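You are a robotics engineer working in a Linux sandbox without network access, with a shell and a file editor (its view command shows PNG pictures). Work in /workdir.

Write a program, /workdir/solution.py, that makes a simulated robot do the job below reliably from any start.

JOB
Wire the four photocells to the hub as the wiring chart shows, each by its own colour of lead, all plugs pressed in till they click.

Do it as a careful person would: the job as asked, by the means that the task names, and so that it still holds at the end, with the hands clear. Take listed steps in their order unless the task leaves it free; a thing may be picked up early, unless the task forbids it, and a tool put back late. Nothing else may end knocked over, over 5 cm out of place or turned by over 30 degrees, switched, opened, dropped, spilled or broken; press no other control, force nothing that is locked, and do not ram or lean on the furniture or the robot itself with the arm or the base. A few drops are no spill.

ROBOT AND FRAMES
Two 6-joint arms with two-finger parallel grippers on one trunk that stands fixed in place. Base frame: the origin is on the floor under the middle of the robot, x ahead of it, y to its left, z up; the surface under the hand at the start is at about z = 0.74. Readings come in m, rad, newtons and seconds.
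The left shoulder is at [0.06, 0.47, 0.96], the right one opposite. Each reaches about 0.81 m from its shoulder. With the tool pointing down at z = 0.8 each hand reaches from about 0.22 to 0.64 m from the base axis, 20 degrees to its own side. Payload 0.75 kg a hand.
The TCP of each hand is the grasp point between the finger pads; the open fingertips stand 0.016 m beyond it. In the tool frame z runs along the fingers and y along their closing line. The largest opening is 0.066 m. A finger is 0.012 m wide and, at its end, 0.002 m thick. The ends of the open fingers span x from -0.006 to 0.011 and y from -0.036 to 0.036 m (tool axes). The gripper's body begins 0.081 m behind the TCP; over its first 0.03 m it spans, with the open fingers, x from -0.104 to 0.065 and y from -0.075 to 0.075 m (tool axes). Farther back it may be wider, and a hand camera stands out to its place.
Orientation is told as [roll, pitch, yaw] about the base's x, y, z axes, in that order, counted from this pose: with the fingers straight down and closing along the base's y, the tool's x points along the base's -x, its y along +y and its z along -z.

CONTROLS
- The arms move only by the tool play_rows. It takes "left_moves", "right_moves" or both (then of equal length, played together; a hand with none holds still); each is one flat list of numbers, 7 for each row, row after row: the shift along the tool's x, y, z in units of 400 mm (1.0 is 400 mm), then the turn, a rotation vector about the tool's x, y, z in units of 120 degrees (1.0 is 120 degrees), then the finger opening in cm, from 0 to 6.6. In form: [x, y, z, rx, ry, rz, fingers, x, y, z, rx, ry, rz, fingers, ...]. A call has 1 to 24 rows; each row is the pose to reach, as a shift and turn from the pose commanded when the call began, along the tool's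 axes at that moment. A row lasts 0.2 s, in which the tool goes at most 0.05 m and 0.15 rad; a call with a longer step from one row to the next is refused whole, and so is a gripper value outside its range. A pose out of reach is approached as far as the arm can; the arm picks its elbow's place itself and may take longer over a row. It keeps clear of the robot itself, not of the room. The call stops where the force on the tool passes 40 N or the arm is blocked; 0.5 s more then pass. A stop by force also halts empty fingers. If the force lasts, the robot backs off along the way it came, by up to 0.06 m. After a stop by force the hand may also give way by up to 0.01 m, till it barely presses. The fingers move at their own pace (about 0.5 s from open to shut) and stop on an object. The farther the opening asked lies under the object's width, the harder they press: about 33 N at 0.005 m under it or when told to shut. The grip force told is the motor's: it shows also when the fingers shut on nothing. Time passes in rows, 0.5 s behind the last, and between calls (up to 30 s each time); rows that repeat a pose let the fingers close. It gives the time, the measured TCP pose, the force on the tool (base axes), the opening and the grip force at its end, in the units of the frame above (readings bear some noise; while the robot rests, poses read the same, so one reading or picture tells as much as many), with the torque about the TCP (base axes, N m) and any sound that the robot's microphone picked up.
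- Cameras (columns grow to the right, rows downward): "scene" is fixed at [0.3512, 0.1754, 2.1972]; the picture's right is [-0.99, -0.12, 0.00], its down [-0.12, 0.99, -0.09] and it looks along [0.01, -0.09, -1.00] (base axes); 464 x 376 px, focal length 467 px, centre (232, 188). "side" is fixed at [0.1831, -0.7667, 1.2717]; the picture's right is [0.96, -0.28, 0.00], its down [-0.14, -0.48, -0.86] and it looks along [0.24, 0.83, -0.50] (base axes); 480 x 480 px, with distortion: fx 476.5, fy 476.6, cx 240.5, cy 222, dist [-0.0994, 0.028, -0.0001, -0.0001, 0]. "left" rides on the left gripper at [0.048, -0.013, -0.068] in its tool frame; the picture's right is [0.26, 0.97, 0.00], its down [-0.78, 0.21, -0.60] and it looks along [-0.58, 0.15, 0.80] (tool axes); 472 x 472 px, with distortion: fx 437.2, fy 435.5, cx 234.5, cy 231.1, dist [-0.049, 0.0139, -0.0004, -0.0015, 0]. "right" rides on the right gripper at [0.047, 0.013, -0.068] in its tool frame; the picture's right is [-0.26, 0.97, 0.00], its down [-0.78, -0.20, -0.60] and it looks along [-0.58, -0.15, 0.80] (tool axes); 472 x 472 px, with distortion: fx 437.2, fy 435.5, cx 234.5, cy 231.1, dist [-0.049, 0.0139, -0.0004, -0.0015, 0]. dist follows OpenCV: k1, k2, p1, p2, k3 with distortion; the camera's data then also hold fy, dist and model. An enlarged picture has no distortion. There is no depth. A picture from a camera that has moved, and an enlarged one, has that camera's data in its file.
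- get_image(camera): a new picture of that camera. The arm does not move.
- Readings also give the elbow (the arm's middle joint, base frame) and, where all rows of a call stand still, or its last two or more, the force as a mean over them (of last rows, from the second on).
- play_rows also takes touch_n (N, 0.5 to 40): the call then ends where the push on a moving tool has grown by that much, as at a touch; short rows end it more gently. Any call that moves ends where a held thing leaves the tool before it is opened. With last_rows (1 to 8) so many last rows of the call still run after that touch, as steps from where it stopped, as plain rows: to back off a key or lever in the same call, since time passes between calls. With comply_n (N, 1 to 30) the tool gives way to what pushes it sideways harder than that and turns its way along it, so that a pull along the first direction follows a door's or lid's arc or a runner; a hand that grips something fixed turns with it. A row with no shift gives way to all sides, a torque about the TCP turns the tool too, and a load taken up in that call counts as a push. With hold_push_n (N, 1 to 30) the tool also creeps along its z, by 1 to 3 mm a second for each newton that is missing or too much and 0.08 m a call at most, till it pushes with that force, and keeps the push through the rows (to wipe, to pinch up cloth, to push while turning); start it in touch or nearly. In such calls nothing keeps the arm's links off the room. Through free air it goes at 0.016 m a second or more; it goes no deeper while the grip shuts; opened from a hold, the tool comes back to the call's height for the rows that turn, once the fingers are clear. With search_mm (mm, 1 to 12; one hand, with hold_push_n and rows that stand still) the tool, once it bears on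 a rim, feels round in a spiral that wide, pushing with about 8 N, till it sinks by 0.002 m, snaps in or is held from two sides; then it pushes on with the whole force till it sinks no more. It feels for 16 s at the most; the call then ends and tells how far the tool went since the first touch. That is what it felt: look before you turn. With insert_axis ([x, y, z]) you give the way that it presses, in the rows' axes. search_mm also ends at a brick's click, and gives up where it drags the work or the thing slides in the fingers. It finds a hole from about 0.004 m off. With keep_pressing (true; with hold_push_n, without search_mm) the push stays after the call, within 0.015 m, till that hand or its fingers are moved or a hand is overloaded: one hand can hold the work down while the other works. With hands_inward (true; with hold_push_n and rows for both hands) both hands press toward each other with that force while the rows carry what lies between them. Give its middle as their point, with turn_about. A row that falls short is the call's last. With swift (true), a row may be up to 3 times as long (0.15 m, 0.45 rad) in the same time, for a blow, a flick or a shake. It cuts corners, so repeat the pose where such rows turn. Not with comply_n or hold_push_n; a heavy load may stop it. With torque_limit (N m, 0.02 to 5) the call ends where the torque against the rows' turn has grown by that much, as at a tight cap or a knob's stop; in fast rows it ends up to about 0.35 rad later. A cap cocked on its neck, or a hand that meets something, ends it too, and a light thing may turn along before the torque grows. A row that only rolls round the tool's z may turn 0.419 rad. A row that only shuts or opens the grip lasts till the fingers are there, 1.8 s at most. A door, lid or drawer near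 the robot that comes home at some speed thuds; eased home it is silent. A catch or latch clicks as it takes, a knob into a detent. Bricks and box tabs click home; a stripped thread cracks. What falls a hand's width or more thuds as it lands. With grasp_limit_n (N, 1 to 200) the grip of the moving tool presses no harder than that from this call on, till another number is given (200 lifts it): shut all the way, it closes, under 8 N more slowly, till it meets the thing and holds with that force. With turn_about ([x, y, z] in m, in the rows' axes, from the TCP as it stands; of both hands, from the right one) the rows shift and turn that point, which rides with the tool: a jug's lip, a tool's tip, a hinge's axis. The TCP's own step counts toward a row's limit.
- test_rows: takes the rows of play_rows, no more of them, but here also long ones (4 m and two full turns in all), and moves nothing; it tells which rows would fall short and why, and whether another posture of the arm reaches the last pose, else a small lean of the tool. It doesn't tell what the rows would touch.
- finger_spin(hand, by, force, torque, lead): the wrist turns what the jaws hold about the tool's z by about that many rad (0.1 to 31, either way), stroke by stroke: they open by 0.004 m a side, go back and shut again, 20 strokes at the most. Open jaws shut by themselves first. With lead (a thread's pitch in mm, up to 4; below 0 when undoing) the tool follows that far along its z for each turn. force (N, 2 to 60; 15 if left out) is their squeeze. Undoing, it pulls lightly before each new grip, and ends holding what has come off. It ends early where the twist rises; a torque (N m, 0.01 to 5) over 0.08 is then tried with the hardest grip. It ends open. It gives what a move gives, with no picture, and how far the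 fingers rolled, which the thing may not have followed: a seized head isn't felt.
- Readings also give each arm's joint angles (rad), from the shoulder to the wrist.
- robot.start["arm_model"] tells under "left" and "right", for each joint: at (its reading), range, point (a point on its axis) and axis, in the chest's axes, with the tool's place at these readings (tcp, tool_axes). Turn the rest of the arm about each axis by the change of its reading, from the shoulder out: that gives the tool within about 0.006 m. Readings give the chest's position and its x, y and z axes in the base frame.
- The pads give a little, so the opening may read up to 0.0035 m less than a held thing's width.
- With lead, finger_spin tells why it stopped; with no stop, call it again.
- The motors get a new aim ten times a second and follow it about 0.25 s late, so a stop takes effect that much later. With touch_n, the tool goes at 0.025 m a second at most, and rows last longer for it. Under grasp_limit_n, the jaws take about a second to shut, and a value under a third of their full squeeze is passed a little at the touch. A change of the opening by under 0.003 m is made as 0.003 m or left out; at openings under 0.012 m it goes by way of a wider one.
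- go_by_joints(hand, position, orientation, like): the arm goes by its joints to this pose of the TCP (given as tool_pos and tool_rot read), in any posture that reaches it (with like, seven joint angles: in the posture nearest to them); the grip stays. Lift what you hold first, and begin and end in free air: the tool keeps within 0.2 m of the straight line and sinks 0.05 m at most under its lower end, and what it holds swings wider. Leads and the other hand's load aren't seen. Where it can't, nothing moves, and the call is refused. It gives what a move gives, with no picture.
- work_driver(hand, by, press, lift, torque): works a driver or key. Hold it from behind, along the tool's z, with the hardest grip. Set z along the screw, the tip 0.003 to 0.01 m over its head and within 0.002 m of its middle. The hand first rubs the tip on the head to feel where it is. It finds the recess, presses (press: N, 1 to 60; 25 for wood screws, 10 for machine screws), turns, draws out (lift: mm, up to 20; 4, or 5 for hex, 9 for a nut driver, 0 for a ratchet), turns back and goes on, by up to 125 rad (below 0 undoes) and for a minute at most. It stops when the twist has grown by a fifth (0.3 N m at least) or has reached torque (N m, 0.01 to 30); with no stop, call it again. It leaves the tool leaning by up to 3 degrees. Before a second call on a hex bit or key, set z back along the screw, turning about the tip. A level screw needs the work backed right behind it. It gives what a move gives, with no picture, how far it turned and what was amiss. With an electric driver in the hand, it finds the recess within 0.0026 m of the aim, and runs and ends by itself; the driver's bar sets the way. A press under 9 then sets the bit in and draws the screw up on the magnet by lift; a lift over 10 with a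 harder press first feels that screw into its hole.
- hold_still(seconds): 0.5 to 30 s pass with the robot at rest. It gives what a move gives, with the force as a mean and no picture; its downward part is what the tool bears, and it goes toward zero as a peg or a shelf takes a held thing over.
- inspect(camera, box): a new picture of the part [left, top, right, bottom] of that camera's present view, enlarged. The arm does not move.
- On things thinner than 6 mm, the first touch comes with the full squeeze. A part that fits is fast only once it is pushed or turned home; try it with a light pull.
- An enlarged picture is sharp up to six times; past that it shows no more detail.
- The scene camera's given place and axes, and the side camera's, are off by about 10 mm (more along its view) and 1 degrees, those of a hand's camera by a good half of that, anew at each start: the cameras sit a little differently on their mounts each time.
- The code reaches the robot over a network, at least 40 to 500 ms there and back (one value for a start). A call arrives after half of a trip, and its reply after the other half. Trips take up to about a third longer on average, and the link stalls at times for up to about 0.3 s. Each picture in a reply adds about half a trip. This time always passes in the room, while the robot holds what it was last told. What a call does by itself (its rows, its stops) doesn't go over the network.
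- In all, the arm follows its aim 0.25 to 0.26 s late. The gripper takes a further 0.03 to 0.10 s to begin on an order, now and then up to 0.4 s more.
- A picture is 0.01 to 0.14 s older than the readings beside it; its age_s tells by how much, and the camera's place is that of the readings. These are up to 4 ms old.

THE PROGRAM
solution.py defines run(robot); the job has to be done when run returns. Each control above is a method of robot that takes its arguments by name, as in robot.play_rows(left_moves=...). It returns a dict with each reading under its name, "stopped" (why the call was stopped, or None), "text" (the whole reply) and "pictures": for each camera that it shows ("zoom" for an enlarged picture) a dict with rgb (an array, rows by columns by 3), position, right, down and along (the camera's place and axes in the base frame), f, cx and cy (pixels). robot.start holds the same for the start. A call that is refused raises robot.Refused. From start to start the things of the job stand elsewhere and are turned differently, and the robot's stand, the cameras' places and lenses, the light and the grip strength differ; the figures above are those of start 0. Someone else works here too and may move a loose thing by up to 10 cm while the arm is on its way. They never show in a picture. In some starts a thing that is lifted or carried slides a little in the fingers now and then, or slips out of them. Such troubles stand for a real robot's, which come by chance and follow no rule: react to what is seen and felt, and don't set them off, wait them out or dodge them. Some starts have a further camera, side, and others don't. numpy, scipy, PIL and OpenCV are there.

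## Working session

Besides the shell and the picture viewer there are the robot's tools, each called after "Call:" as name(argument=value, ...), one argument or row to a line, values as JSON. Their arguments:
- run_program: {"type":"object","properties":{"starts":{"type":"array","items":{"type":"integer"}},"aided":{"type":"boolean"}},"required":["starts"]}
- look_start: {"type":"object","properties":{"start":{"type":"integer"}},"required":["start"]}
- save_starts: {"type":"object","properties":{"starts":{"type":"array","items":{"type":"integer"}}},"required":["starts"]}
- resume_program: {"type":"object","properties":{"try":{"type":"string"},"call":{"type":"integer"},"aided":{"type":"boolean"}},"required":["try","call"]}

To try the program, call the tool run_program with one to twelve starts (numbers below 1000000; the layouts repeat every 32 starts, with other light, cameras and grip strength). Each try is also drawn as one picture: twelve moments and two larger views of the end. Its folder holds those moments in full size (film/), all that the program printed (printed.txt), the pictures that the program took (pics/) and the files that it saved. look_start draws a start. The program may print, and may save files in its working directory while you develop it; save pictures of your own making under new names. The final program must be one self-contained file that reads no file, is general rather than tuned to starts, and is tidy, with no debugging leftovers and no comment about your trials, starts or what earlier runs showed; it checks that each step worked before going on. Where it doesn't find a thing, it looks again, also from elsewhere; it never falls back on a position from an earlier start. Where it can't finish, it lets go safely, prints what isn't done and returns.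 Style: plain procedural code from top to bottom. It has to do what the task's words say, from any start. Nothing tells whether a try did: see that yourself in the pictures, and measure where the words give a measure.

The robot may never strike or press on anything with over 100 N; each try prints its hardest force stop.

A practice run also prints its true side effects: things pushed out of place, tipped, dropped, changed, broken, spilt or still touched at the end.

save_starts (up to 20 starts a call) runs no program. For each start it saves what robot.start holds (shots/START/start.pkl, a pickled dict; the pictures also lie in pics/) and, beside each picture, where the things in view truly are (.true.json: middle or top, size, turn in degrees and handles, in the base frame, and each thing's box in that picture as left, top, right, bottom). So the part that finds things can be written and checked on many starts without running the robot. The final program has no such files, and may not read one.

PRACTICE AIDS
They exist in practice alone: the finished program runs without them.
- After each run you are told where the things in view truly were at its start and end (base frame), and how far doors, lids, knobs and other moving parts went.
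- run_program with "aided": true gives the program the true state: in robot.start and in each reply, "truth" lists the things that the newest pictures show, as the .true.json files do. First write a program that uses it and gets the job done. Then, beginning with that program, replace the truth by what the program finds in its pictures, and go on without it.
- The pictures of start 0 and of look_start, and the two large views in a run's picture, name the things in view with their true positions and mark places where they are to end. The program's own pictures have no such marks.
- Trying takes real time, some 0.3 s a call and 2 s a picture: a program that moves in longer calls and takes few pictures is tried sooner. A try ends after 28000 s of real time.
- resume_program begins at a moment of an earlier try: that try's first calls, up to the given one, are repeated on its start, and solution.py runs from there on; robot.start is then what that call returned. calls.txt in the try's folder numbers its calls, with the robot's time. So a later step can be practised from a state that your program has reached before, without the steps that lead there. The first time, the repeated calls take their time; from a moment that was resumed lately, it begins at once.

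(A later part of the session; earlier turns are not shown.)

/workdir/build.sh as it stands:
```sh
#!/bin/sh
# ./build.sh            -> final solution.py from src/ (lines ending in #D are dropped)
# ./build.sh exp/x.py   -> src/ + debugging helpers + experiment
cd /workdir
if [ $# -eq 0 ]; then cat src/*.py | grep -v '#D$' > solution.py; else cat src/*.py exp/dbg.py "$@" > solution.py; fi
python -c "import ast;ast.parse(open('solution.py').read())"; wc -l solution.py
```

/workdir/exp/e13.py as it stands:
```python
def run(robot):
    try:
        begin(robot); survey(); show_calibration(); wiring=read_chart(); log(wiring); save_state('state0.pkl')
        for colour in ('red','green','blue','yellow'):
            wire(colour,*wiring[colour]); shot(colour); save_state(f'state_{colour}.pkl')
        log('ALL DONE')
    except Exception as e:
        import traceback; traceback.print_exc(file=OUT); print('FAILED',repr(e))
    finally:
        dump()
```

```bash
cd /workdir && cat src/55_plugs.py src/60_survey.py src/65_room.py
```

```text
# ---------------------------------------------------------------- seeing plugs

# A plug's frame: in the middle of its body, z toward the pin.
PLUG_RADIUS, PLUG_FACE, PLUG_TIP = 0.00628, 0.015, 0.025
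LYING_Z, CORD_Z = TABLE_Z + PLUG_RADIUS, TABLE_Z + 0.0025
NECK = 0.055  # how far behind a plug's middle its cord is held
WORKTOP = ([0.15, -0.75, 0], [0.75, 0.75, 1])

# Spots (along, across) that show the lead's colour, and spots around the plug that don't.
ON_PLUG = np.r_[grid([-0.012, -0.007, -0.002, 0.003], [-0.0045, 0, 0.0045]), grid([-0.017, -0.021, -0.025], [0])]
OFF_PLUG = np.r_[grid([-0.011, -0.003, 0.005, 0.013], [-0.0085, 0.0085]), grid([-0.02, -0.024], [-0.006, 0.006]),
                 grid([0.0205], [-0.003, 0, 0.003]), grid([0.026], [0])]
RIBBED = grid([0.008, 0.012], [-0.004, -0.002, 0, 0.002, 0.004])
ON_CORD = grid(np.arange(-0.01, 0.0101, 0.002), [0])
BESIDE_CORD = grid(np.arange(-0.009, 0.0091, 0.003), np.outer([1, -1], [0.006, 0.009, 0.012, 0.015]).ravel())
FAINT = 0.14  # a thin cord shows less colour than a plug


def plug_outline(eye, colour):
    """Edges of a plug's body and boot, as seen from eye (in the plug's frame)."""
    parts, facing = [], np.arctan2(eye[1], eye[0])
    for r0, z0, r1, z1, count in ((PLUG_RADIUS, -0.013, PLUG_RADIUS, 0.0037, 8), (0.003, -0.024, 0.0036, -0.019, 3)):
        for s in (1, -1):
            out = about_z(facing + s * np.arccos(min(1, r0 / np.hypot(*eye[:2]))))[:, 0]
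            parts.append(segment(*[r0 * out + z0 * UP, r1 * out + z1 * UP][::s], count, colour))
    for z, radius, s in ((PLUG_FACE, 0.00606, 1), (-0.0145, 0.0059, -1)):
        beyond = s * (eye[2] - z) > 0
        angles = facing + np.pi * beyond + np.radians([-64, -55, -46, 46, 55, 64])
        parts.append(arc(z * UP, radius, angles, colour, s if beyond else -s))
    parts.append(arc(0.00475 * UP, PLUG_RADIUS, facing + np.radians(np.linspace(-55, 55, 10)), colour, -1))
    return joined(parts)


def colour_share(view, colour, strong=0.3):
    """From 0 to 1, how surely each pixel has the colour."""
    return np.clip(channel(view, colour) / (strong * (channel(view, "top") + 25)) - 0.25, 0, 1)


def values_at(view, image, centres, axes, spots, unseen):
    """An image's values at spots (along, across) around each of some centres with their axes."""
    across = unit(np.cross(axes, centres - view["pose"][:3, 3]))
    pixels = project(view, centres[:, None] + spots[:, :1] * axes[:, None] + spots[:, 1:] * across[:, None])
    return np.where(in_view(view, pixels, 0), nearest(image, pixels), unseen)


def likeliest_plug(view, colour, centres, axes):
    """Of all these centres with all these axes, the pose that looks most like a plug, and its score (to 1)."""
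    share = colour_share(view, colour)
    centres, axes = np.repeat(centres, len(axes), 0), np.tile(axes, (len(centres), 1))
    on, off, ribbed = [values_at(view, share, centres, axes, spots, unseen).mean(1)
                       for spots, unseen in ((ON_PLUG, 0.3), (OFF_PLUG, 0.1), (RIBBED, 0.3))]
    score = on - off - 0.5 * np.maximum(0, 0.3 - ribbed)
    best = np.argmax(score)
    return frame_along(axes[best], centres[best]), score[best]


def fit_plug(view, colour, T, shift=0.01, tilt=0.3):
    """A plug's exact pose in a near view, and the fit's share."""
    return fit_outline(view, lambda P: plug_outline(apply(inverse(P), view["pose"][:3, 3]), colour), T,
                       [shift] * 3 + [tilt, tilt, 0.001], (9, 6, 4, 3, 3))


def level_directions(count):
    angles = np.arange(count) * 2 * np.pi / count
    return np.column_stack([np.cos(angles), np.sin(angles), 0 * angles])


def thick_spots(view, colour, distance):
    """Pixels in the middle of coloured patches that are thicker than a cord."""
    depth = cv2.distanceTransform(colour_mask(view, colour).astype(np.uint8), cv2.DIST_L2, 5)
    patches, count = ndimage.label(depth > 0.0036 * view["f"] / distance)
    return [np.array(spot[::-1]) for spot in ndimage.center_of_mass(depth, patches, range(1, count + 1))]


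def lying_plugs(view, colour):
    """Poses of the plugs of one colour that lie in a view, as if on the table."""
    eye, span, found = view["pose"][:3, 3], np.arange(-0.009, 0.0091, 0.0015), []
    distance = np.linalg.norm(on_level(view, view["centre"], LYING_Z) - eye)
    for spot in thick_spots(view, colour, distance):
        place = on_level(view, spot, LYING_Z)
        if np.linalg.norm(place - eye) < 2 * distance:
            T, score = likeliest_plug(view, colour, place + grid(span, span, [0]), level_directions(36))
            if score > 0.62 and all(np.linalg.norm(T[:3, 3] - other[:3, 3]) > 0.012 for other in found):
                found.append(T)
    return found


def hanging_plug(view, colour, guess, reach):
    """The pose of the plug that hangs within reach of a guess, or None."""
    eye, span, best = view["pose"][:3, 3], np.arange(-0.006, 0.0061, 0.002), (None, 0.45)
    distance = np.linalg.norm(guess - eye)
    for spot in thick_spots(view, colour, distance + reach):
        ray = rays(view, spot)
        places = eye + np.linspace(max(0.05, distance - reach), distance + reach, 15)[:, None] * ray
        places = places[np.linalg.norm(places - guess, axis=1) < reach + 0.006]
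        if len(places):
            centres = (places[:, None] + grid(span, 2 * span, [0]) @ view["pose"][:3, :3].T).reshape(-1, 3)
            axes = np.array([turn(lean * ray) @ -UP for lean in np.arange(-1, 1.01, 0.2)])
            best = max(best, likeliest_plug(view, colour, centres, axes), key=lambda found: found[1])
    if best[0] is None:
        return None
    centre, axis = best[0][:3, 3], best[0][:3, 2]
    across = unit(np.cross(axis, centre - eye))
    starts = [frame_along(turn(tilt * across) @ axis, eye + farther * (centre - eye))
              for tilt in (0, -0.3, 0.3, -0.6, 0.6) for farther in (1, 0.93, 1.07)]
    T, share = max((fit_plug(view, colour, start) for start in starts), key=lambda fit: fit[1])
    log("hanging", T[:3, 3], T[:3, 2], best[1], share)  #D
    return T if share > 0.55 and T[2, 2] < 0 else None


def lying_cords(view, colour):
    """Frames (z along the cord) of places where a cord of one colour lies with no other cord or plug beside it."""
    share = colour_share(view, colour, FAINT)
    depth = cv2.GaussianBlur(cv2.distanceTransform((share > 0.6).astype(np.uint8), cv2.DIST_L2, 5), (0, 0), 1)
    ridge = np.argwhere((depth > 0.4) & (depth >= ndimage.maximum_filter(depth, 3) - 0.15))[:, ::-1]
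    places = on_level(view, ridge, CORD_Z)
    places = places[np.unique(np.round(places / 0.004), axis=0, return_index=True)[1]]
    places = places[np.all((places > WORKTOP[0]) & (places < WORKTOP[1]), axis=1)]
    if not len(places):
        return []
    directions = level_directions(48)[:24]
    on = np.array([values_at(view, share, places, np.tile(d, (len(places), 1)), ON_CORD, 0).mean(1)
                   for d in directions])
    doubled = np.exp(2j * np.arange(24) * np.pi / 24) @ on ** 4
    axes = np.column_stack([np.cos(np.angle(doubled) / 2), np.sin(np.angle(doubled) / 2), np.zeros(len(places))])
    any_lead = np.max([colour_share(view, name, FAINT if name != colour else 0.2) for name in COLOURS], axis=0)
    alone = values_at(view, any_lead, places, axes, BESIDE_CORD, 0).max(1) < 0.5
    return [frame_along(axis, place) for axis, place, good in zip(axes, places, alone & (on.max(0) > 0.6)) if good]


def neck_of(view, colour, plug, cords):
    """Of these places on a cord, the one that lies a neck's length behind a plug (z toward it), or None."""
    share, boot = colour_share(view, colour, FAINT), apply(plug, -0.026 * UP)
    for T in sorted(cords, key=lambda T: np.linalg.norm(T[:3, 3] - apply(plug, -NECK * UP))):
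        if np.linalg.norm(T[:3, 3] - apply(plug, -NECK * UP)) < 0.018:
            between = values_at(view, share, np.linspace(boot, T[:3, 3], 12), np.tile(plug[:3, 2], (12, 1)),
                                grid([0], [-0.002, 0, 0.002]), 0)
            if between.max(1).min() > 0.3:
                return frame_along(np.sign(T[:3, 2] @ plug[:3, 2]) * T[:3, 2], T[:3, 3])
    return None


def close_outline(eye, colour, with_pin):
    """Edges of a plug that show beside the fingers that hold it, as seen from eye (in the plug's frame)."""
    parts, facing, tint = [], np.arctan2(eye[1], eye[0]), colour + " tint"
    sides = [(0.0066, 0.0065, 0.0066, 0.0125, 5, "any"), (0.0062, -0.0135, 0.0062, -0.009, 3, tint),
             (0.0029, -0.024, 0.00362, -0.018, 5, tint)]
    ends = [(PLUG_FACE, 0.0058, 1, np.linspace(-55, 55, 12), tint),
            (-0.01475, 0.0059, -1, [-66, -58, -50, 50, 58, 66], tint)]
    if with_pin:
        sides.append((0.0028, 0.0175, 0.0028, 0.022, 6, "any"))
        ends.append((0.0247, 0.0012, 1, [-30, 0, 30], "any"))
    for r0, z0, r1, z1, count, name in sides:
        for s in (1, -1):
            out = about_z(facing + s * np.arccos(min(1, r0 / np.hypot(*eye[:2]))))[:, 0]
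            parts.append(segment(*[r0 * out + z0 * UP, r1 * out + z1 * UP][::s], count, name))
    for z, radius, s, angles, name in ends:
        beyond = s * (eye[2] - z) > 0
        parts.append(arc(z * UP, radius, facing + np.pi * beyond + np.radians(angles), name, s if beyond else -s))
    parts.append(arc(0.00452 * UP, 0.0066, facing + np.radians(np.linspace(-55, 55, 14)), tint, -1))
    return joined(parts)


def fit_held_plug(view, colour, guess, free):
    """The pose of a plug that lies between the fingers near a guess, and the fit's share.

    A plug that isn't free has its pin in a socket, and has at most slid along itself.
    """
    def outline_at(T):
        return close_outline(apply(inverse(T), view["pose"][:3, 3]), colour, free)

    found = []
    steps = grid(np.arange(-0.014, 0.0141, 0.0005), np.arange(-3, 4) * 0.003 if free else [0], [-0.0008, 0, 0.0008])
    for tilt in np.radians(np.arange(-32, 33, 8) if free else [-8, 0, 8]):
        T = pose(about_y(tilt) @ guess[:3, :3], guess[:3, 3])
        outline = outline_at(T)
        shifts = steps @ np.array([T[:3, 2], np.cross([0, 1, 0], T[:3, 2]), [0, 1, 0]])
        found.append(best_shift(view, [part[outline[2] != "any"] for part in outline], T, shifts, 5, 60))
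    slack = [0.004 if free else 0.0003] * 2 + [0.004, 0.1, 0.1, 0.001]
    fits = [fit_outline(view, outline_at, T, slack, reaches) for T, _ in sorted(found, key=lambda f: -f[1])[:3]
            for reaches in ((8, 6, 5, 4), (5, 4, 4))]
    return max(fits, key=lambda fit: fit[1])


def held_plug(hand, colour, free=True):
    """Look at the plug between the fingers. Returns its pose in the tool frame."""
    guess = known.held[hand]
    middle = np.clip(project(dict(known.lens[hand], pose=known.mount[hand]), apply(guess, 0.003 * UP)), 155, 316)
    TAG[0] = "held " + colour  #D
    view = as_view(take(hand, [*(middle - 155), *(middle + 155)]), known.balance[hand])
    TAG[0] = ""  #D
    view["pose"] = known.mount[hand]
    T, share = fit_held_plug(view, colour, guess, free)
    log("held", 1e3 * T[:3, 3], T[:3, 2], "tip moved", 1e3 * (apply(T, PLUG_TIP * UP) - apply(guess, PLUG_TIP * UP)), share)  #D
    if share < 0.45:
        raise Trouble(f"the {colour} plug does not show between the fingers")
    known.held[hand] = T
    return T


# ---------------------------------------------------------------- getting to know the bench

OPEN = 0.066


def park_pose(hand):
    return pose(aim(0, np.pi / 2), [0.27, 0.57 * SIDE[hand], 1.0])


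def begin(robot):
    known.robot, known.last = robot, robot.start
    known.opening = {hand: OPEN for hand in SIDE}
    known.offsets = {hand: np.zeros(6) for hand in SIDE}
    known.wound = {hand: np.zeros(6) for hand in SIDE}
    known.balance = {name: grey_balance(picture["rgb"]) for name, picture in robot.start["pictures"].items()}
    known.finger_mount, known.sightings, known.calibration = {}, [], np.zeros(28)
    known.lens = {name: as_view(picture) for name, picture in robot.start["pictures"].items()}
    known.scene_error, known.chart, known.seated, known.sounds = pose(), None, {}, Counter()
    known.grip, known.held = {hand: None for hand in SIDE}, {}


def find_mounts():
    """Park the hands, and find each hand's camera from how it sees the open fingers on the way."""
    views = {hand: [as_view(known.robot.start["pictures"][hand])] for hand in SIDE}
    nominal = {hand: inverse(read_tool(hand)) @ views[hand][0]["pose"] for hand in SIDE}
    for shift in ([0.1, 0, 0], [0.05, 0, -0.08], [0, 0, 0]):
        glide({hand: shifted(park_pose(hand), shift) for hand in SIDE})
        for hand in SIDE:
            views[hand].append(as_view(take(hand)))
    for hand in SIDE:
        known.finger_mount[hand], share = fit_mount(views[hand], nominal[hand], width(hand))
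        if share < 0.5:
            raise Trouble(f"the {hand} camera does not show its fingers")
    known.mount = dict(known.finger_mount)


def find_rig():
    """Find the rig in the scene camera. Returns the enlarged view of it."""
    picture = take("scene")
    known.balance["scene"] = grey_balance(picture["rgb"])
    known.scene = as_view(picture, known.balance["scene"])
    rig = pose(p=[0.37, 0, PLATE_Z])
    for span, reach in ((0.75, 0.25), (0.4, 0.02)):
        view = scene_view(apply(rig, [0.05, 0, 0]), span)
        rig, share = rig_from_above(view, pose(p=rig[:3, 3]), reach)
    if share < 0.4:
        raise Trouble("the rig is not in view")
    known.rig = known.rig_guess = pose(about_z(turn_of(rig[:3, :3])[2]), [*rig[:2, 3], PLATE_Z])
    return view, rig


def sight_rig(hand, wide=False):
    """Look at the rig with a hand's camera and improve the calibration. Tells whether it was seen."""
    view = hand_view(hand)
    T, share = rig_from_near(view, known.rig, wide)
    if share < 0.5:
        return False
    note_sighting(hand, view, T)
    calibrate()
    return True


def survey_rig(hand):
    """Look at the rig from several postures, which shows the errors of the arm's readings."""
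    seen = 0
    for heading, dip, back, up in ((0.3, 1.57, 0.15, 0.22), (0.9, 1.57, 0.08, 0.19), (1.2, 0.9, 0.2, 0.15),
                                   (0.8, 1.1, 0.16, 0.15), (0.2, 0.9, 0.15, 0.14), (0.1, 1.2, 0.1, 0.2)):
        heading *= -SIDE[hand]
        T = pose(aim(heading, dip), apply(known.rig, [0.05, 0, up]) - about_z(heading) @ [back, 0, 0])
        glide({hand: T})
        rest()
        seen += sight_rig(hand, wide=seen < 2)
    glide({hand: park_pose(hand)})
    if seen < 3:
        raise Trouble(f"the {hand} camera does not find the rig")


def survey():
    find_mounts()
    view, rig = find_rig()
    for hand in SIDE:
        survey_rig(hand)
    rig, _ = fit_outline(view, rig_outline_for(view), rig, [0.01, 0.01, 0.02, 0.01, 0.01, 0.05], (3, 2, 2))
    known.scene_error = known.rig @ inverse(rig)
    known.scene["pose"] = known.scene_error @ known.scene["pose"]


def read_chart():
    """Look at the chart till its whole wiring is read. Returns, for each colour, its photocell and port."""
    colours = {}
    for hand, sideways in [(hand, y) for y in (0, 0.07, -0.07, 0.14, -0.14) for hand in SIDE]:
        place = apply(known.rig, [-0.1, sideways, 0.15])
        if known.chart is not None:
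            place[1] = np.clip(known.chart[1, 3] + sideways, -0.2, 0.2)
        move(hand, pose(aim(-0.15 * SIDE[hand], 0.95), place))
        view = hand_view(hand)
        chart, share = find_chart(view)
        move(hand, park_pose(hand))
        if share > 0.6:
            known.chart = chart
            colours.update(drawn_colours(view, chart))
        if wiring_from(colours):
            return wiring_from(colours)
    raise Trouble("the chart can't be read")


# ---------------------------------------------------------------- room for the hand

def box_points(low, high, spacing=0.012):
    return grid(*[np.linspace(a, b, int((b - a) / spacing) + 2) for a, b in zip(low, high)])


# The gripper without its fingers, in the tool frame: rail, motor and wrist, bracket.
GRIPPER = np.r_[box_points([-0.026, -0.075, -0.111], [0.026, 0.075, -0.081]),
                box_points([-0.03, -0.035, -0.22], [0.03, 0.035, -0.111], 0.025),
                box_points([-0.1045, -0.021, -0.115], [-0.03, 0.021, -0.0957], 0.015)]
BRACKET = np.array([-0.1045, 0, -0.0957])
CAMERA_BODY = box_points([-0.012, -0.012, -0.022], [0.012, 0.012, 0])

# Hub, photocells with their rail, and plate, as boxes in the rig's frame.
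RIG_BOXES = [([-0.034, -0.125, 0], [0.015, 0.125, 0.027]), ([-0.008, -0.103, 0], [0.008, 0.103, 0.038]),
             ([0.098, -0.15, 0], [0.158, 0.15, 0.05]), ([-0.048, -0.154, -0.008], [0.16, 0.154, 0])] + [
    ([x - 0.009, y - 0.009, 0], [x + 0.009, y + 0.009, z]) for x, y, z in CELLS]
PLATFORM = ([-0.5, -0.7, 0.77], [0.187, 0.7, 0.832])


def hand_points(hand, opening):
    """Points all over a hand, in the tool frame."""
    fingers = [[x, s * (opening / 2 + 0.002 + 0.446 * min(back, 0.05) * out), 0.016 - back]
               for back in np.arange(0, 0.09, 0.01) for s in (1, -1) for out in (0, 1)
               for x in (-0.002 - 0.351 * back, 0.008 + 0.2 * back)]
    return np.r_[GRIPPER, apply(known.mount[hand], CAMERA_BODY), fingers]


def box_distance(points, low, high):
    beyond = np.maximum(low - points, points - high)
    return np.min(np.linalg.norm(np.maximum(beyond, 0), axis=-1) + np.minimum(beyond.max(-1), 0))


def clearance(points, plugged=()):
    """The least distance of points from the rig, the plugs in it, the chart and the robot's platform."""
    boxes = RIG_BOXES + [(SOCKETS[name] - [0.006, 0.006, 0], SOCKETS[name] + [0.006, 0.006, 0.048]) for name in plugged]
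    on_rig = apply(inverse(known.rig), points)
    gaps = [box_distance(on_rig, *box) for box in boxes] + [box_distance(points, *PLATFORM)]
    if known.chart is not None:
        gaps.append(box_distance(apply(inverse(known.chart), points), *CHART_BOX))
    return min(gaps)


def ease(hand, T, opening, plugged=()):
    """How well a pose suits the arm and the room: below 0 it won't do, 1 is ample."""
    margin = -strain(hand, T) / 0.35
    if margin < 0:
        return margin
    return min(margin, 1, (clearance(apply(T, hand_points(hand, opening)), plugged) - 0.003) / 0.012)


# ---------------------------------------------------------------- poses for taking and plugging

FINGERTIPS = np.array([[-0.002, 0, 0.016], [0.008, 0, 0.016]])
HANDOVER = np.array([0.32, 0, 0.975])

# A lead is held by a plug, by its neck (the cord just behind a plug) or anywhere on its cord.
# For each: how far behind the plug's middle, how far past it the fingertips reach, and the fingers' lean.
GRIPS = {"plug": (0.004, 0.008, np.radians(36)), "neck": (NECK, 0.012, np.radians(15))}
# The leans that may be used on the table, the best first.
LEANS = {"plug": np.radians([34, 28]), "neck": np.radians([15, 0, 30]), "cord": np.radians([15, 0, 30])}


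def grasp_pose(place, axis, R, depth):
    """The tool pose with axes R in which the fingertips reach that deep past a place on a plug or cord."""
    inward = unit(R[:, 2] - (R[:, 2] @ axis) * axis)
    corner = max(FINGERTIPS @ R.T, key=lambda c: c @ inward)
    return pose(R, place + depth * inward - corner)


def lying_grasp(place, grip, lean):
    """The tool pose for a plug or cord on the table, with the camera on the side to which its z points."""
    axis = place[:3, 2]
    R = aim(np.arctan2(-axis[1], -axis[0]), np.pi / 2 + lean)
    behind = GRIPS["plug"][0] if grip == "plug" else 0
    return grasp_pose(place[:3, 3] - behind * axis, axis, R, place[2, 3] - TABLE_Z)


def hanging_grasp(plug, heading, grip):
    """The tool pose for a plug with its pin more or less down, or for its neck."""
    behind, depth, lean = GRIPS[grip]
    axis = plug[:3, 2] if grip == "plug" else unit(plug[:3, 2] - 0.3 * UP)
    R = swing(-UP, axis) @ aim(heading, lean)
    R = R @ about_y(min(0, np.radians(56) + np.arcsin(R[2, 2])))
    if -np.arcsin(R[2, 2]) > np.radians(41):  # the bracket would meet the cord: let it pass beside it
        forward, left, _ = about_z(np.arctan2(R[1, 2], R[0, 2])).T
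        aside = R @ BRACKET @ left
        R = turn(-np.copysign(max(0, 0.038 - abs(aside)), aside) / 0.14 * forward) @ R
    return grasp_pose(plug[:3, 3] - behind * axis, axis, R, depth)


USUAL_HOLD = inverse(hanging_grasp(frame_along(-UP), 0, "plug")) @ frame_along(-UP)


def upright_pose(held, tip, heading):
    """The tool pose in which the held plug points down with its tip at a place."""
    R = aim(heading, np.pi / 2 - np.arctan2(held[0, 2], held[2, 2]))
    R = swing(R @ held[:3, 2], -UP) @ R
    return pose(R, tip - R @ apply(held, PLUG_TIP * UP))


def best_heading(hand, rate, inward=0.6):
    """The heading that rates best, with a liking for one turned that far inward, and its rating."""
    rated = [(heading, rate(heading)) for heading in np.radians(np.arange(-110, 111, 5))]
    return max(rated, key=lambda r: r[1] - 0.2 * abs(r[0] + inward * SIDE[hand]))


def plug_in_heading(hand, socket, held, plugged):
    def rate(heading):
        home = upright_pose(held, socket_place(socket) - 0.01 * UP, heading)
        return min(ease(hand, home, 0.024, plugged), -strain(hand, shifted(home, 0.1 * UP)) / 0.25)

    return best_heading(hand, rate)


def carrying_pose(hand, place):
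    """The tool pose in which a hand holds a lead out at a place for the other hand."""
    def at(heading):
        return pose(aim(heading, GRIPS["neck"][2]), place)

    bearing = abs(np.arctan2(*(place - shoulder(hand))[1::-1]))
    return at(best_heading(hand, lambda h: min(1, -strain(hand, at(h)) / 0.35), max(1.2, bearing + 0.35))[0])


def escort_pose(hand, plugging, lean):
    """The pose for the hand that holds one end while the other hand, at a pose, holds the other end's plug.

    It keeps ahead of that hand, lean off the vertical, so that the cord can't catch behind the gripper.
    """
    plug, heading = apply(plugging, known.held[other(hand)][:3, 3]), np.arctan2(*plugging[1::-1, 2])
    poses = {aside: carrying_pose(hand, plug + 0.28 * about_z(heading + aside * SIDE[hand]) @ about_y(lean) @ UP)
             for aside in np.radians([0, 20, 40, 60, 80])}
    wish = np.clip(np.radians(60) + heading * -SIDE[hand], 0.3, 1.0)
    return poses[max(poses, key=lambda aside: min(0.6, ease(hand, poses[aside], 0)) - 0.3 * abs(aside - wish))]
```

```bash
cd /workdir && cat src/70_steps.py src/75_plugging.py src/80_job.py; cat tr.sh; ./build.sh exp/e13.py
```

```text
# ---------------------------------------------------------------- taking hold of leads

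def rise(hand, z):
    if tool(hand)[2, 3] < z - 0.01:
        move_by(hand, (z - tool(hand)[2, 3]) * UP)


def backed_off(T, back, up=0.0):
    return shifted(T, up * UP - back * T[:3, 2])


def park(hand):
    rise(hand, 0.98)
    known.opening[hand] = OPEN
    move(hand, park_pose(hand))


def let_go(hand, opening=0.03):
    """Open the fingers and draw them off the lead."""
    known.grip[hand] = None
    set_fingers(hand, opening)
    move(hand, backed_off(tool(hand), 0.07), 0.02)


def check_grip(hand):
    """Make sure that a hand still has what it took."""
    log("grip", hand, known.grip[hand], 1e3 * width(hand), known.last[hand + "_grip_force"])  #D
    if known.grip[hand] and width(hand) < 0.0003:
        known.grip[hand] = None
        raise Trouble(f"the {hand} hand has lost the lead")
    if known.grip[hand] == "plug" and width(hand) < 0.009:
        known.grip[hand] = "cord"
        raise Trouble(f"the {hand} hand holds the cord instead of the plug")


def close_on(hand, thing, grip):
    """Shut the fingers on a plug or cord, which they bring to the middle between them."""
    set_fingers(hand, 0)
    seen = inverse(tool(hand)) @ thing
    known.grip[hand] = grip
    known.held[hand] = frame_along(seen[:3, 2] * [1, 0, 1], seen[:3, 3] * [1, 0, 1])
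    check_grip(hand)


def places_to_hold(view, colour):
    """(grip, frame, how good) for the places at which a lead that lies in a view could be held."""
    plugs = [T for T in lying_plugs(view, colour) if clearance(T[None, :3, 3]) > 0.01]
    cords = [T for T in lying_cords(view, colour) if clearance(T[None, :3, 3]) > 0.004]
    necks = [neck_of(view, colour, plug, cords) for plug in plugs]
    places = [("plug", T, 1) for T in plugs] + [("neck", T, 1) for T in necks if T is not None]
    for T in cords[::3]:
        from_end = min([np.linalg.norm(T[:3, 3] - plug[:3, 3]) for plug in plugs], default=0.1)
        places += [("cord", frame_along(s * T[:3, 2], T[:3, 3]), -4 * from_end) for s in (1, -1)]
    return places


def ways_to_pick(view, colour, wanted):
    """The ways to take a lead in a view off the table; wanted tells what each (hand, grip) is worth."""
    ways = []
    for grip, place, merit in places_to_hold(view, colour):
        for hand in SIDE:
            for lean in LEANS[grip] if (hand, grip) in wanted else []:
                grasp = lying_grasp(place, grip, lean)
                room = min(ease(hand, grasp, 0.026, known.seated), -strain(hand, shifted(grasp, 0.1 * UP)) / 0.2)
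                if room > 0.1:
                    rating = min(room, 0.6) + merit + wanted[hand, grip] - abs(lean - LEANS[grip][0])
                    ways.append(SimpleNamespace(rating=rating, hand=hand, grip=grip, place=place, grasp=grasp))
                if room > 0.6:
                    break
    return ways


def find_lead(colour, wanted):
    """The best way to pick up a lead, or None. The scene camera looks first, then the hands' cameras."""
    ways = [way for y in (0.42, 0, -0.42)
            for way in ways_to_pick(scene_view(np.array([0.4, y, TABLE_Z]), 0.55), colour, wanted)]
    for hand in SIDE:
        if not ways:
            for x, y in ((0.36, 0.55), (0.22, 0.55), (0.22, 0.3), (0.36, 0.3), (0.24, 0.06)):
                move(hand, pose(aim(-0.3 * SIDE[hand], 1.85), [x, y * SIDE[hand], 1.0]))
                ways += ways_to_pick(hand_view(hand), colour, wanted)
            park(hand)
    return max(ways, key=lambda way: way.rating, default=None)


def pick_up(colour, way):
    """Take a lead off the table, after a close look at it."""
    hand, planned = way.hand, way
    log("pick", hand, way.grip, way.place[:3, 3], way.place[:3, 2], way.rating)  #D
    above = shifted(way.grasp, 0.04 * way.place[:3, 2] * (way.grip != "plug") + 0.09 * UP)
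    move(hand, shifted(above, 0.1 * UP))
    move(hand, above)
    ways = ways_to_pick(hand_view(hand), colour, {(hand, way.grip): 0})
    if not ways:
        raise Trouble(f"the {colour} lead is no longer where it was")
    way = max(ways, key=lambda w: w.rating - 5 * np.linalg.norm(w.place[:3, 2:] - planned.place[:3, 2:]))
    log("pick", hand, way.grip, way.place[:3, 3], way.place[:3, 2], way.rating)  #D
    known.opening[hand] = 0.028 if way.grip == "plug" else 0.022
    move(hand, shifted(way.grasp, 0.07 * UP))
    settle(hand, shifted(way.grasp, 0.016 * UP), 0.002, 3)
    for depth in (0, 0.002):
        move(hand, shifted(way.grasp, -depth * UP), 0.005)
        log("pick error", tool(hand)[:3, 3] - way.grasp[:3, 3], known.last[hand + "_ft_force"])  #D
    close_on(hand, way.place, way.grip)
    move_by(hand, 0.06 * UP, 0.015)
    snap(hand, tag="picked")  #D
    check_grip(hand)


def wait_for_plug(hand, place, reach):
    """Put an empty hand where it sees all within reach of a place, ready to take a plug there. Returns its heading."""
    plug = frame_along(-UP, place)
    heading, _ = best_heading(hand, lambda h: min(
        ease(hand, backed_off(hanging_grasp(plug, h, "plug"), back), OPEN, known.seated) for back in (0, 0.1)))
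    known.opening[hand] = OPEN
    rise(hand, 0.95)
    move(hand, shifted(hanging_grasp(plug, heading, "plug"), 0.02 * UP - (0.06 + reach) * about_z(heading)[:, 0]))
    return heading


def still_plug(hand, colour, guess, reach, within):
    """Watch the plug that hangs within reach of a guess till it is still. Returns its pose, or None."""
    seen = []
    for look in range(14):
        rest(0.6)
        check_grip(other(hand))
        plug = hanging_plug(hand_view(hand), colour, guess, reach)
        if plug is not None:
            seen.append(plug)
        if len(seen) > 1 and np.linalg.norm(seen[-1][:3, 3] - seen[-2][:3, 3]) < within:
            return seen[-1]
        if look > 2 * len(seen) + 1:
            break
    return None


def take_hanging(hand, colour, plug, heading, grip):
    """Close in on a hanging plug, looking again on the way, and take it or its neck."""
    forward = about_z(heading)[:, 0]
    known.opening[hand] = 0.046
    for back in (0.05, 0.025, 0.025):
        settle(hand, shifted(hanging_grasp(plug, heading, "plug"), -back * forward), 0.003, 2)
        before, plug = plug, still_plug(hand, colour, plug[:3, 3], 0.035, 0.0025)
        if plug is None:
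            raise Trouble(f"the hanging {colour} plug is out of sight")
        if back < 0.03 and np.linalg.norm(plug[:3, 3] - before[:3, 3]) < 0.005:
            break
    log("drop", known.grip[other(hand)], tool(other(hand))[:3, 3] - plug[:3, 3])  #D
    grasp = hanging_grasp(plug, heading, grip)
    if grip == "neck":
        move(hand, shifted(grasp, -0.03 * forward))
    settle(hand, grasp, 0.0015, 3)
    snap(hand, tag="to close")  #D
    close_on(hand, plug, grip)


def take_far_end(hand, colour, grip):
    """The other hand lifts the lead till its far plug hangs free, and this hand takes that end."""
    holder = other(hand)
    drops = [0.31, 0.22, 0.38] if known.grip[holder] == "cord" else [0.375, 0.29, 0.2]
    rise(holder, 0.95)
    carry(holder, carrying_pose(holder, np.array([0.33, tool(holder)[1, 3], HANDOVER[2] + drops[0]])))
    heading = wait_for_plug(hand, HANDOVER, 0.075)
    for drop in drops:
        carry(holder, carrying_pose(holder, HANDOVER + [-0.02, 0.03 * SIDE[holder], drop]))
        plug = still_plug(hand, colour, HANDOVER, 0.085, 0.006)
        if plug is not None:
            if known.grip[holder] == "neck" and tool(holder)[2, 3] - plug[2, 3] < 0.335:
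                known.grip[holder] = "cord"
            take_hanging(hand, colour, plug, heading, grip)
            return
    raise Trouble(f"no {colour} plug hangs in view")


def take_near_end(hand, colour, cell):
    """Take the plug that hangs under the other hand, of a lead that already sits in a photocell."""
    holder, away = other(hand), (HANDOVER - socket_place(cell)) * [1, 1, 0]
    place = socket_place(cell) + unit(away) * min(0.18, np.linalg.norm(away))
    place[2] = HANDOVER[2]
    heading = wait_for_plug(hand, place, 0.05)
    rise(holder, 1.0)
    move(holder, carrying_pose(holder, (socket_place(cell) + place) * [0.5, 0.5, 0] + 1.1 * UP))
    carry(holder, carrying_pose(holder, place + NECK * UP))
    for _ in range(3):
        plug = still_plug(hand, colour, place, 0.065, 0.004)
        if plug is None:
            known.grip[holder] = "cord"
            raise Trouble(f"no {colour} plug hangs in view")
        upright = pose(swing(plug[:3, 2], -UP) @ tool(holder)[:3, :3], tool(holder)[:3, 3])
        if angle_between(plug[:3, 2], -UP) < 0.15 or strain(holder, upright) > 0:
            break
        carry(holder, upright)
    take_hanging(hand, colour, plug, heading, "plug")


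def lay_down(hand, cell):
    """Lay the free end of a lead that sits in a photocell on the table beside the rig."""
    spots = apply(known.rig, grid(np.arange(-0.12, 0.1, 0.03), np.arange(-0.27, 0.28, 0.03), [0.045]))
    spots = [spot for spot in spots if clearance(spot[None] - 0.045 * UP) > 0.04]
    poses = [pose(aim(heading, 0.8), spot) for spot in spots for heading in np.array([0.3, 0.8, 1.3]) * -SIDE[hand]]
    T = max(poses, key=lambda T: min(0.4, ease(hand, T, 0.03, known.seated))
            - 2 * np.linalg.norm(T[:3, 3] - socket_place(cell)))
    move(hand, shifted(T, [-0.04, 0, 0.16]), 0.02)
    move(hand, T, 0.02)
    let_go(hand)
    park(hand)


def unplug(hand, colour, socket):
    """Pull a plug out of its socket again."""
    plugged = [name for name in known.seated if name != socket]
    plug = frame_along(-UP, socket_place(socket) + PLUG_FACE * UP)
    grasp = hanging_grasp(plug, plug_in_heading(hand, socket, USUAL_HOLD, plugged)[0], "plug")
    known.opening[hand] = 0.026
    move(hand, backed_off(grasp, 0.05, 0.1))
    move(hand, backed_off(grasp, 0.04))
    move(hand, backed_off(grasp, 0.01), 0.01)
    settle(hand, grasp)
    close_on(hand, plug, "plug")
    pops = known.sounds["pop"]
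    bear_on(hand, known.held[hand][:3, 3], -np.arange(8, 35, 2), lambda _: known.sounds["pop"] > pops)
    if known.sounds["pop"] == pops:
        known.grip[hand] = None
        raise Trouble(f"the {colour} plug does not come out of {socket}")
    del known.seated[socket]
    move_by(hand, 0.03 * UP, 0.01)


# ---------------------------------------------------------------- plugging in

IN_HOLE = 0.0033  # a pin that stands on a socket's rim gets less deep than this
OFFSETS = 0.001 * np.array([(0, 0), (0, 0), (2.2, 0), (-2.2, 0), (0, 2.2), (0, -2.2), (4, 1), (-4, -1)])


def pin_depth(hand, socket):
    return socket_place(socket)[2] - apply(tool(hand) @ known.held[hand], PLUG_TIP * UP)[2]


def press(hand, point, forces, hopeless):
    """Press down ever harder till there is a click or it is hopeless(force). Tells whether it clicked."""
    clicks = known.sounds["snap"]

    def done(force):
        log("  press", force, (1e3 * (apply(tool(hand), point) - first)).round(1), known.last[hand + "_ft_force"], known.last.get("heard"))  #D
        return known.sounds["snap"] > clicks or hopeless(force)

    first = apply(tool(hand), point)  #D
    bear_on(hand, point, forces, done)
    return known.sounds["snap"] > clicks


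def press_by_boot(hand, socket):
    """Take a plug that is part way in by its boot, where the fingers can't slide down it, and press it home."""
    corner = FINGERTIPS[1]
    boot = socket_place(socket) + (PLUG_TIP + PLUG_FACE + 0.002 - pin_depth(hand, socket)) * UP
    R = tool(hand)[:3, :3]
    goal = pose(R, boot + 0.005 * unit(R[:, 2] * [1, 1, 0]) - R @ corner)
    known.grip[hand] = None
    for _ in range(3):
        set_fingers(hand, 0.02)
        move(hand, shifted(goal, 0.003 * UP), 0.01)
        settle(hand, goal, 0.001)
        set_fingers(hand, 0)
        log("boot", 1e3 * width(hand))  #D
        snap(hand, tag="boot")  #D
        if width(hand) > 0.003 and press(hand, corner, np.arange(8, 33, 4),
                                         lambda _: apply(tool(hand), corner)[2] < boot[2] - 0.012):
            return
    raise Trouble(f"the plug does not click into {socket}")


def try_socket(hand, colour, socket, heading, offset):
    """Lower the held plug onto a socket, offset (ahead, left) from its middle, and press. Tells if it clicked."""
    place = socket_place(socket) + about_z(heading)[:, :2] @ offset
    move(hand, upright_pose(known.held[hand], place + 0.022 * UP, heading), 0.015)
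    check_grip(hand)
    held = held_plug(hand, colour)
    tip = apply(held, PLUG_TIP * UP)
    move(hand, upright_pose(held, place + 0.011 * UP, heading))
    settle(hand, upright_pose(held, place + 0.005 * UP, heading), 0.001, 4)
    log("tip error", 1e3 * (apply(tool(hand), tip) - place))  #D
    look(hand, place, socket)  #D
    clicks = known.sounds["snap"]
    for height in (0.001, -0.003):
        move(hand, upright_pose(held, place + height * UP, heading), 0.002)
        log("tip error", 1e3 * (apply(tool(hand), tip) - place), known.last[hand + "_ft_force"])  #D
    if known.sounds["snap"] > clicks or press(hand, tip, (4, 8, 11, 14, 17, 20, 20), lambda force: (
            force > 7 and not IN_HOLE < pin_depth(hand, socket) < 0.013)):
        return True
    check_grip(hand)
    held_plug(hand, colour, free=False)
    miss = apply(tool(hand) @ known.held[hand], PLUG_TIP * UP) - socket_place(socket)
    log("no click", 1e3 * miss)  #D
    if pin_depth(hand, socket) > IN_HOLE and np.hypot(*miss[:2]) < 0.005:
        press_by_boot(hand, socket)
        return True
    move_by(hand, 0.012 * UP, 0.005)
    return False


def plug_in(hand, colour, socket):
    """Press the held plug into a socket till it clicks; the other hand follows if it holds the lead too."""
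    held, place, helper = known.held[hand], socket_place(socket), other(hand)
    heading, rating = plug_in_heading(hand, socket, held, known.seated)
    log("plug in", hand, socket, np.degrees(heading), rating)  #D
    way = [(place * [1, 1, 0] + (PLATE_Z + 0.17) * UP, 0.7), (place + 0.022 * UP, 0.6)]
    if known.grip[helper] and tool(helper)[2, 3] < tool(hand)[2, 3]:
        way.insert(0, (HANDOVER + [0.02, 0.03 * SIDE[hand], 0.08], np.pi / 2))
    for tip, lean in way:
        goals = {hand: upright_pose(held, tip, heading)}
        if known.grip[helper]:
            goals[helper] = escort_pose(helper, goals[hand], lean)
        glide(goals, 0.025)
    for offset in OFFSETS:
        if try_socket(hand, colour, socket, heading, offset):
            known.seated[socket] = colour
            log("CLICK", socket, offset)  #D
            let_go(hand, 0.024)
            return
    raise Trouble(f"the {colour} plug does not find {socket}")


# ---------------------------------------------------------------- the job

def fitness(hand, sockets):
    """How well a hand reaches all these sockets, one after the other."""
    return min(plug_in_heading(hand, socket, USUAL_HOLD, [*known.seated, *sockets[:k]])[1]
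               for k, socket in enumerate(sockets))


def holds_well(hand, colour, socket):
    """Whether a hand holds its plug so that it can press it into a socket."""
    held = held_plug(hand, colour)
    reach = max(np.cross(FINGERTIPS - held[:3, 3], held[:3, 2])[:, 1])
    rating = plug_in_heading(hand, socket, held, known.seated)[1]
    log("hold", reach, rating)  #D
    return rating > 0.1 and reach > 0.003


def first_end_step(colour, cell, able):
    """With both ends free: one hand that is able is to hold a plug, and the other the neck of the other plug."""
    holders = [hand for hand in SIDE if known.grip[hand]]
    plugger = next((hand for hand in able if known.grip[hand] == "plug"), None)
    if plugger and known.grip[other(plugger)] == "neck":
        if holds_well(plugger, colour, cell):
            plug_in(plugger, colour, cell)
        else:
            let_go(plugger)
    elif len(holders) == 2:
        let_go(other(plugger) if plugger else able[0])
    elif holders:
        free = other(holders[0])
        take_far_end(free, colour, "plug" if free in able and not plugger else "neck")
    else:
        wanted = {(hand, grip): 0.4 * (other(hand) in able) for hand in SIDE for grip in ("neck", "cord")}
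        way = find_lead(colour, wanted | {(hand, "plug"): 0.3 for hand in able})
        if way is None:
            raise Trouble(f"the {colour} lead is nowhere to be picked up")
        pick_up(colour, way)


def second_end_step(colour, cell, port, able):
    """With one end in its photocell: a hand that is able is to hold the other plug."""
    holders = [hand for hand in SIDE if known.grip[hand]]
    plugger = next((hand for hand in able if known.grip[hand] == "plug"), None)
    if plugger and known.grip[other(plugger)]:
        loser = other(plugger) if holds_well(plugger, colour, port) else plugger
        let_go(loser)
        park(loser)
    elif plugger:
        plug_in(plugger, colour, port)
    elif len(holders) == 2:
        let_go(able[0])
    elif holders and other(holders[0]) in able and known.grip[holders[0]] == "neck":
        take_near_end(other(holders[0]), colour, cell)
    elif holders:
        lay_down(holders[0], cell)
    else:
        way = find_lead(colour, {way: 0 for hand in able for way in ((hand, "plug"), (other(hand), "neck"))})
        if way is None:
            unplug(max(SIDE, key=lambda hand: fitness(hand, [cell])), colour, cell)
        else:
            pick_up(colour, way)


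def recover():
    """After a trouble: see what the hands still hold, and clear the empty ones away."""
    rest()
    for hand in SIDE:
        try:
            check_grip(hand)
        except Trouble:
            pass
    for hand in SIDE:
        if not known.grip[hand] and np.linalg.norm(tool(hand)[:3, 3] - park_pose(hand)[:3, 3]) > 0.05:
            let_go(hand)
            park(hand)


def wire(colour, cell, port):
    """Join a photocell and a port with the lead of one colour."""
    troubles, in_trouble = 0, False
    for _ in range(40):
        empty = [socket for socket in (cell, port) if socket not in known.seated]
        try:
            if in_trouble:
                recover()
            if not empty:
                for hand in SIDE:
                    park(hand)
                return
            rated = {hand: fitness(hand, empty) for hand in SIDE}
            able = [hand for hand in sorted(SIDE, key=rated.get, reverse=True)
                    if rated[hand] >= min(0.35, max(rated.values()))]
            log("STEP", colour, able, known.grip, empty)  #D
            if cell in empty:
                first_end_step(colour, cell, able)
            else:
                second_end_step(colour, cell, port, able)
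            in_trouble = False
        except Trouble as trouble:
            log("TROUBLE", trouble)  #D
            shot("trouble", 0.8)  #D
            troubles, in_trouble = troubles + 1, True
            if troubles > 4:
                raise
    raise Trouble(f"no end to the work on the {colour} lead")
#!/bin/sh
# tr.sh RUN : short story of each start of a run
for d in runs/$1_start*; do echo "== $d"; grep -E "STEP|TROUBLE|CLICK|no click|boot|ALL DONE|STOP [a-zA-Z]{5}" $d/trace.txt | sed -E "s/\{'left': '?([A-Za-z]+)'?, 'right': '?([A-Za-z]+)'?\}/\1,\2/; s/\['//g; s/'\]//g; s/', '/+/g; s/\(the readings.*//; s/STEP //; s/None/-/g" | cut -c1-${W:-150} | tr '\n' '|' ; echo; done
1629 solution.py
```

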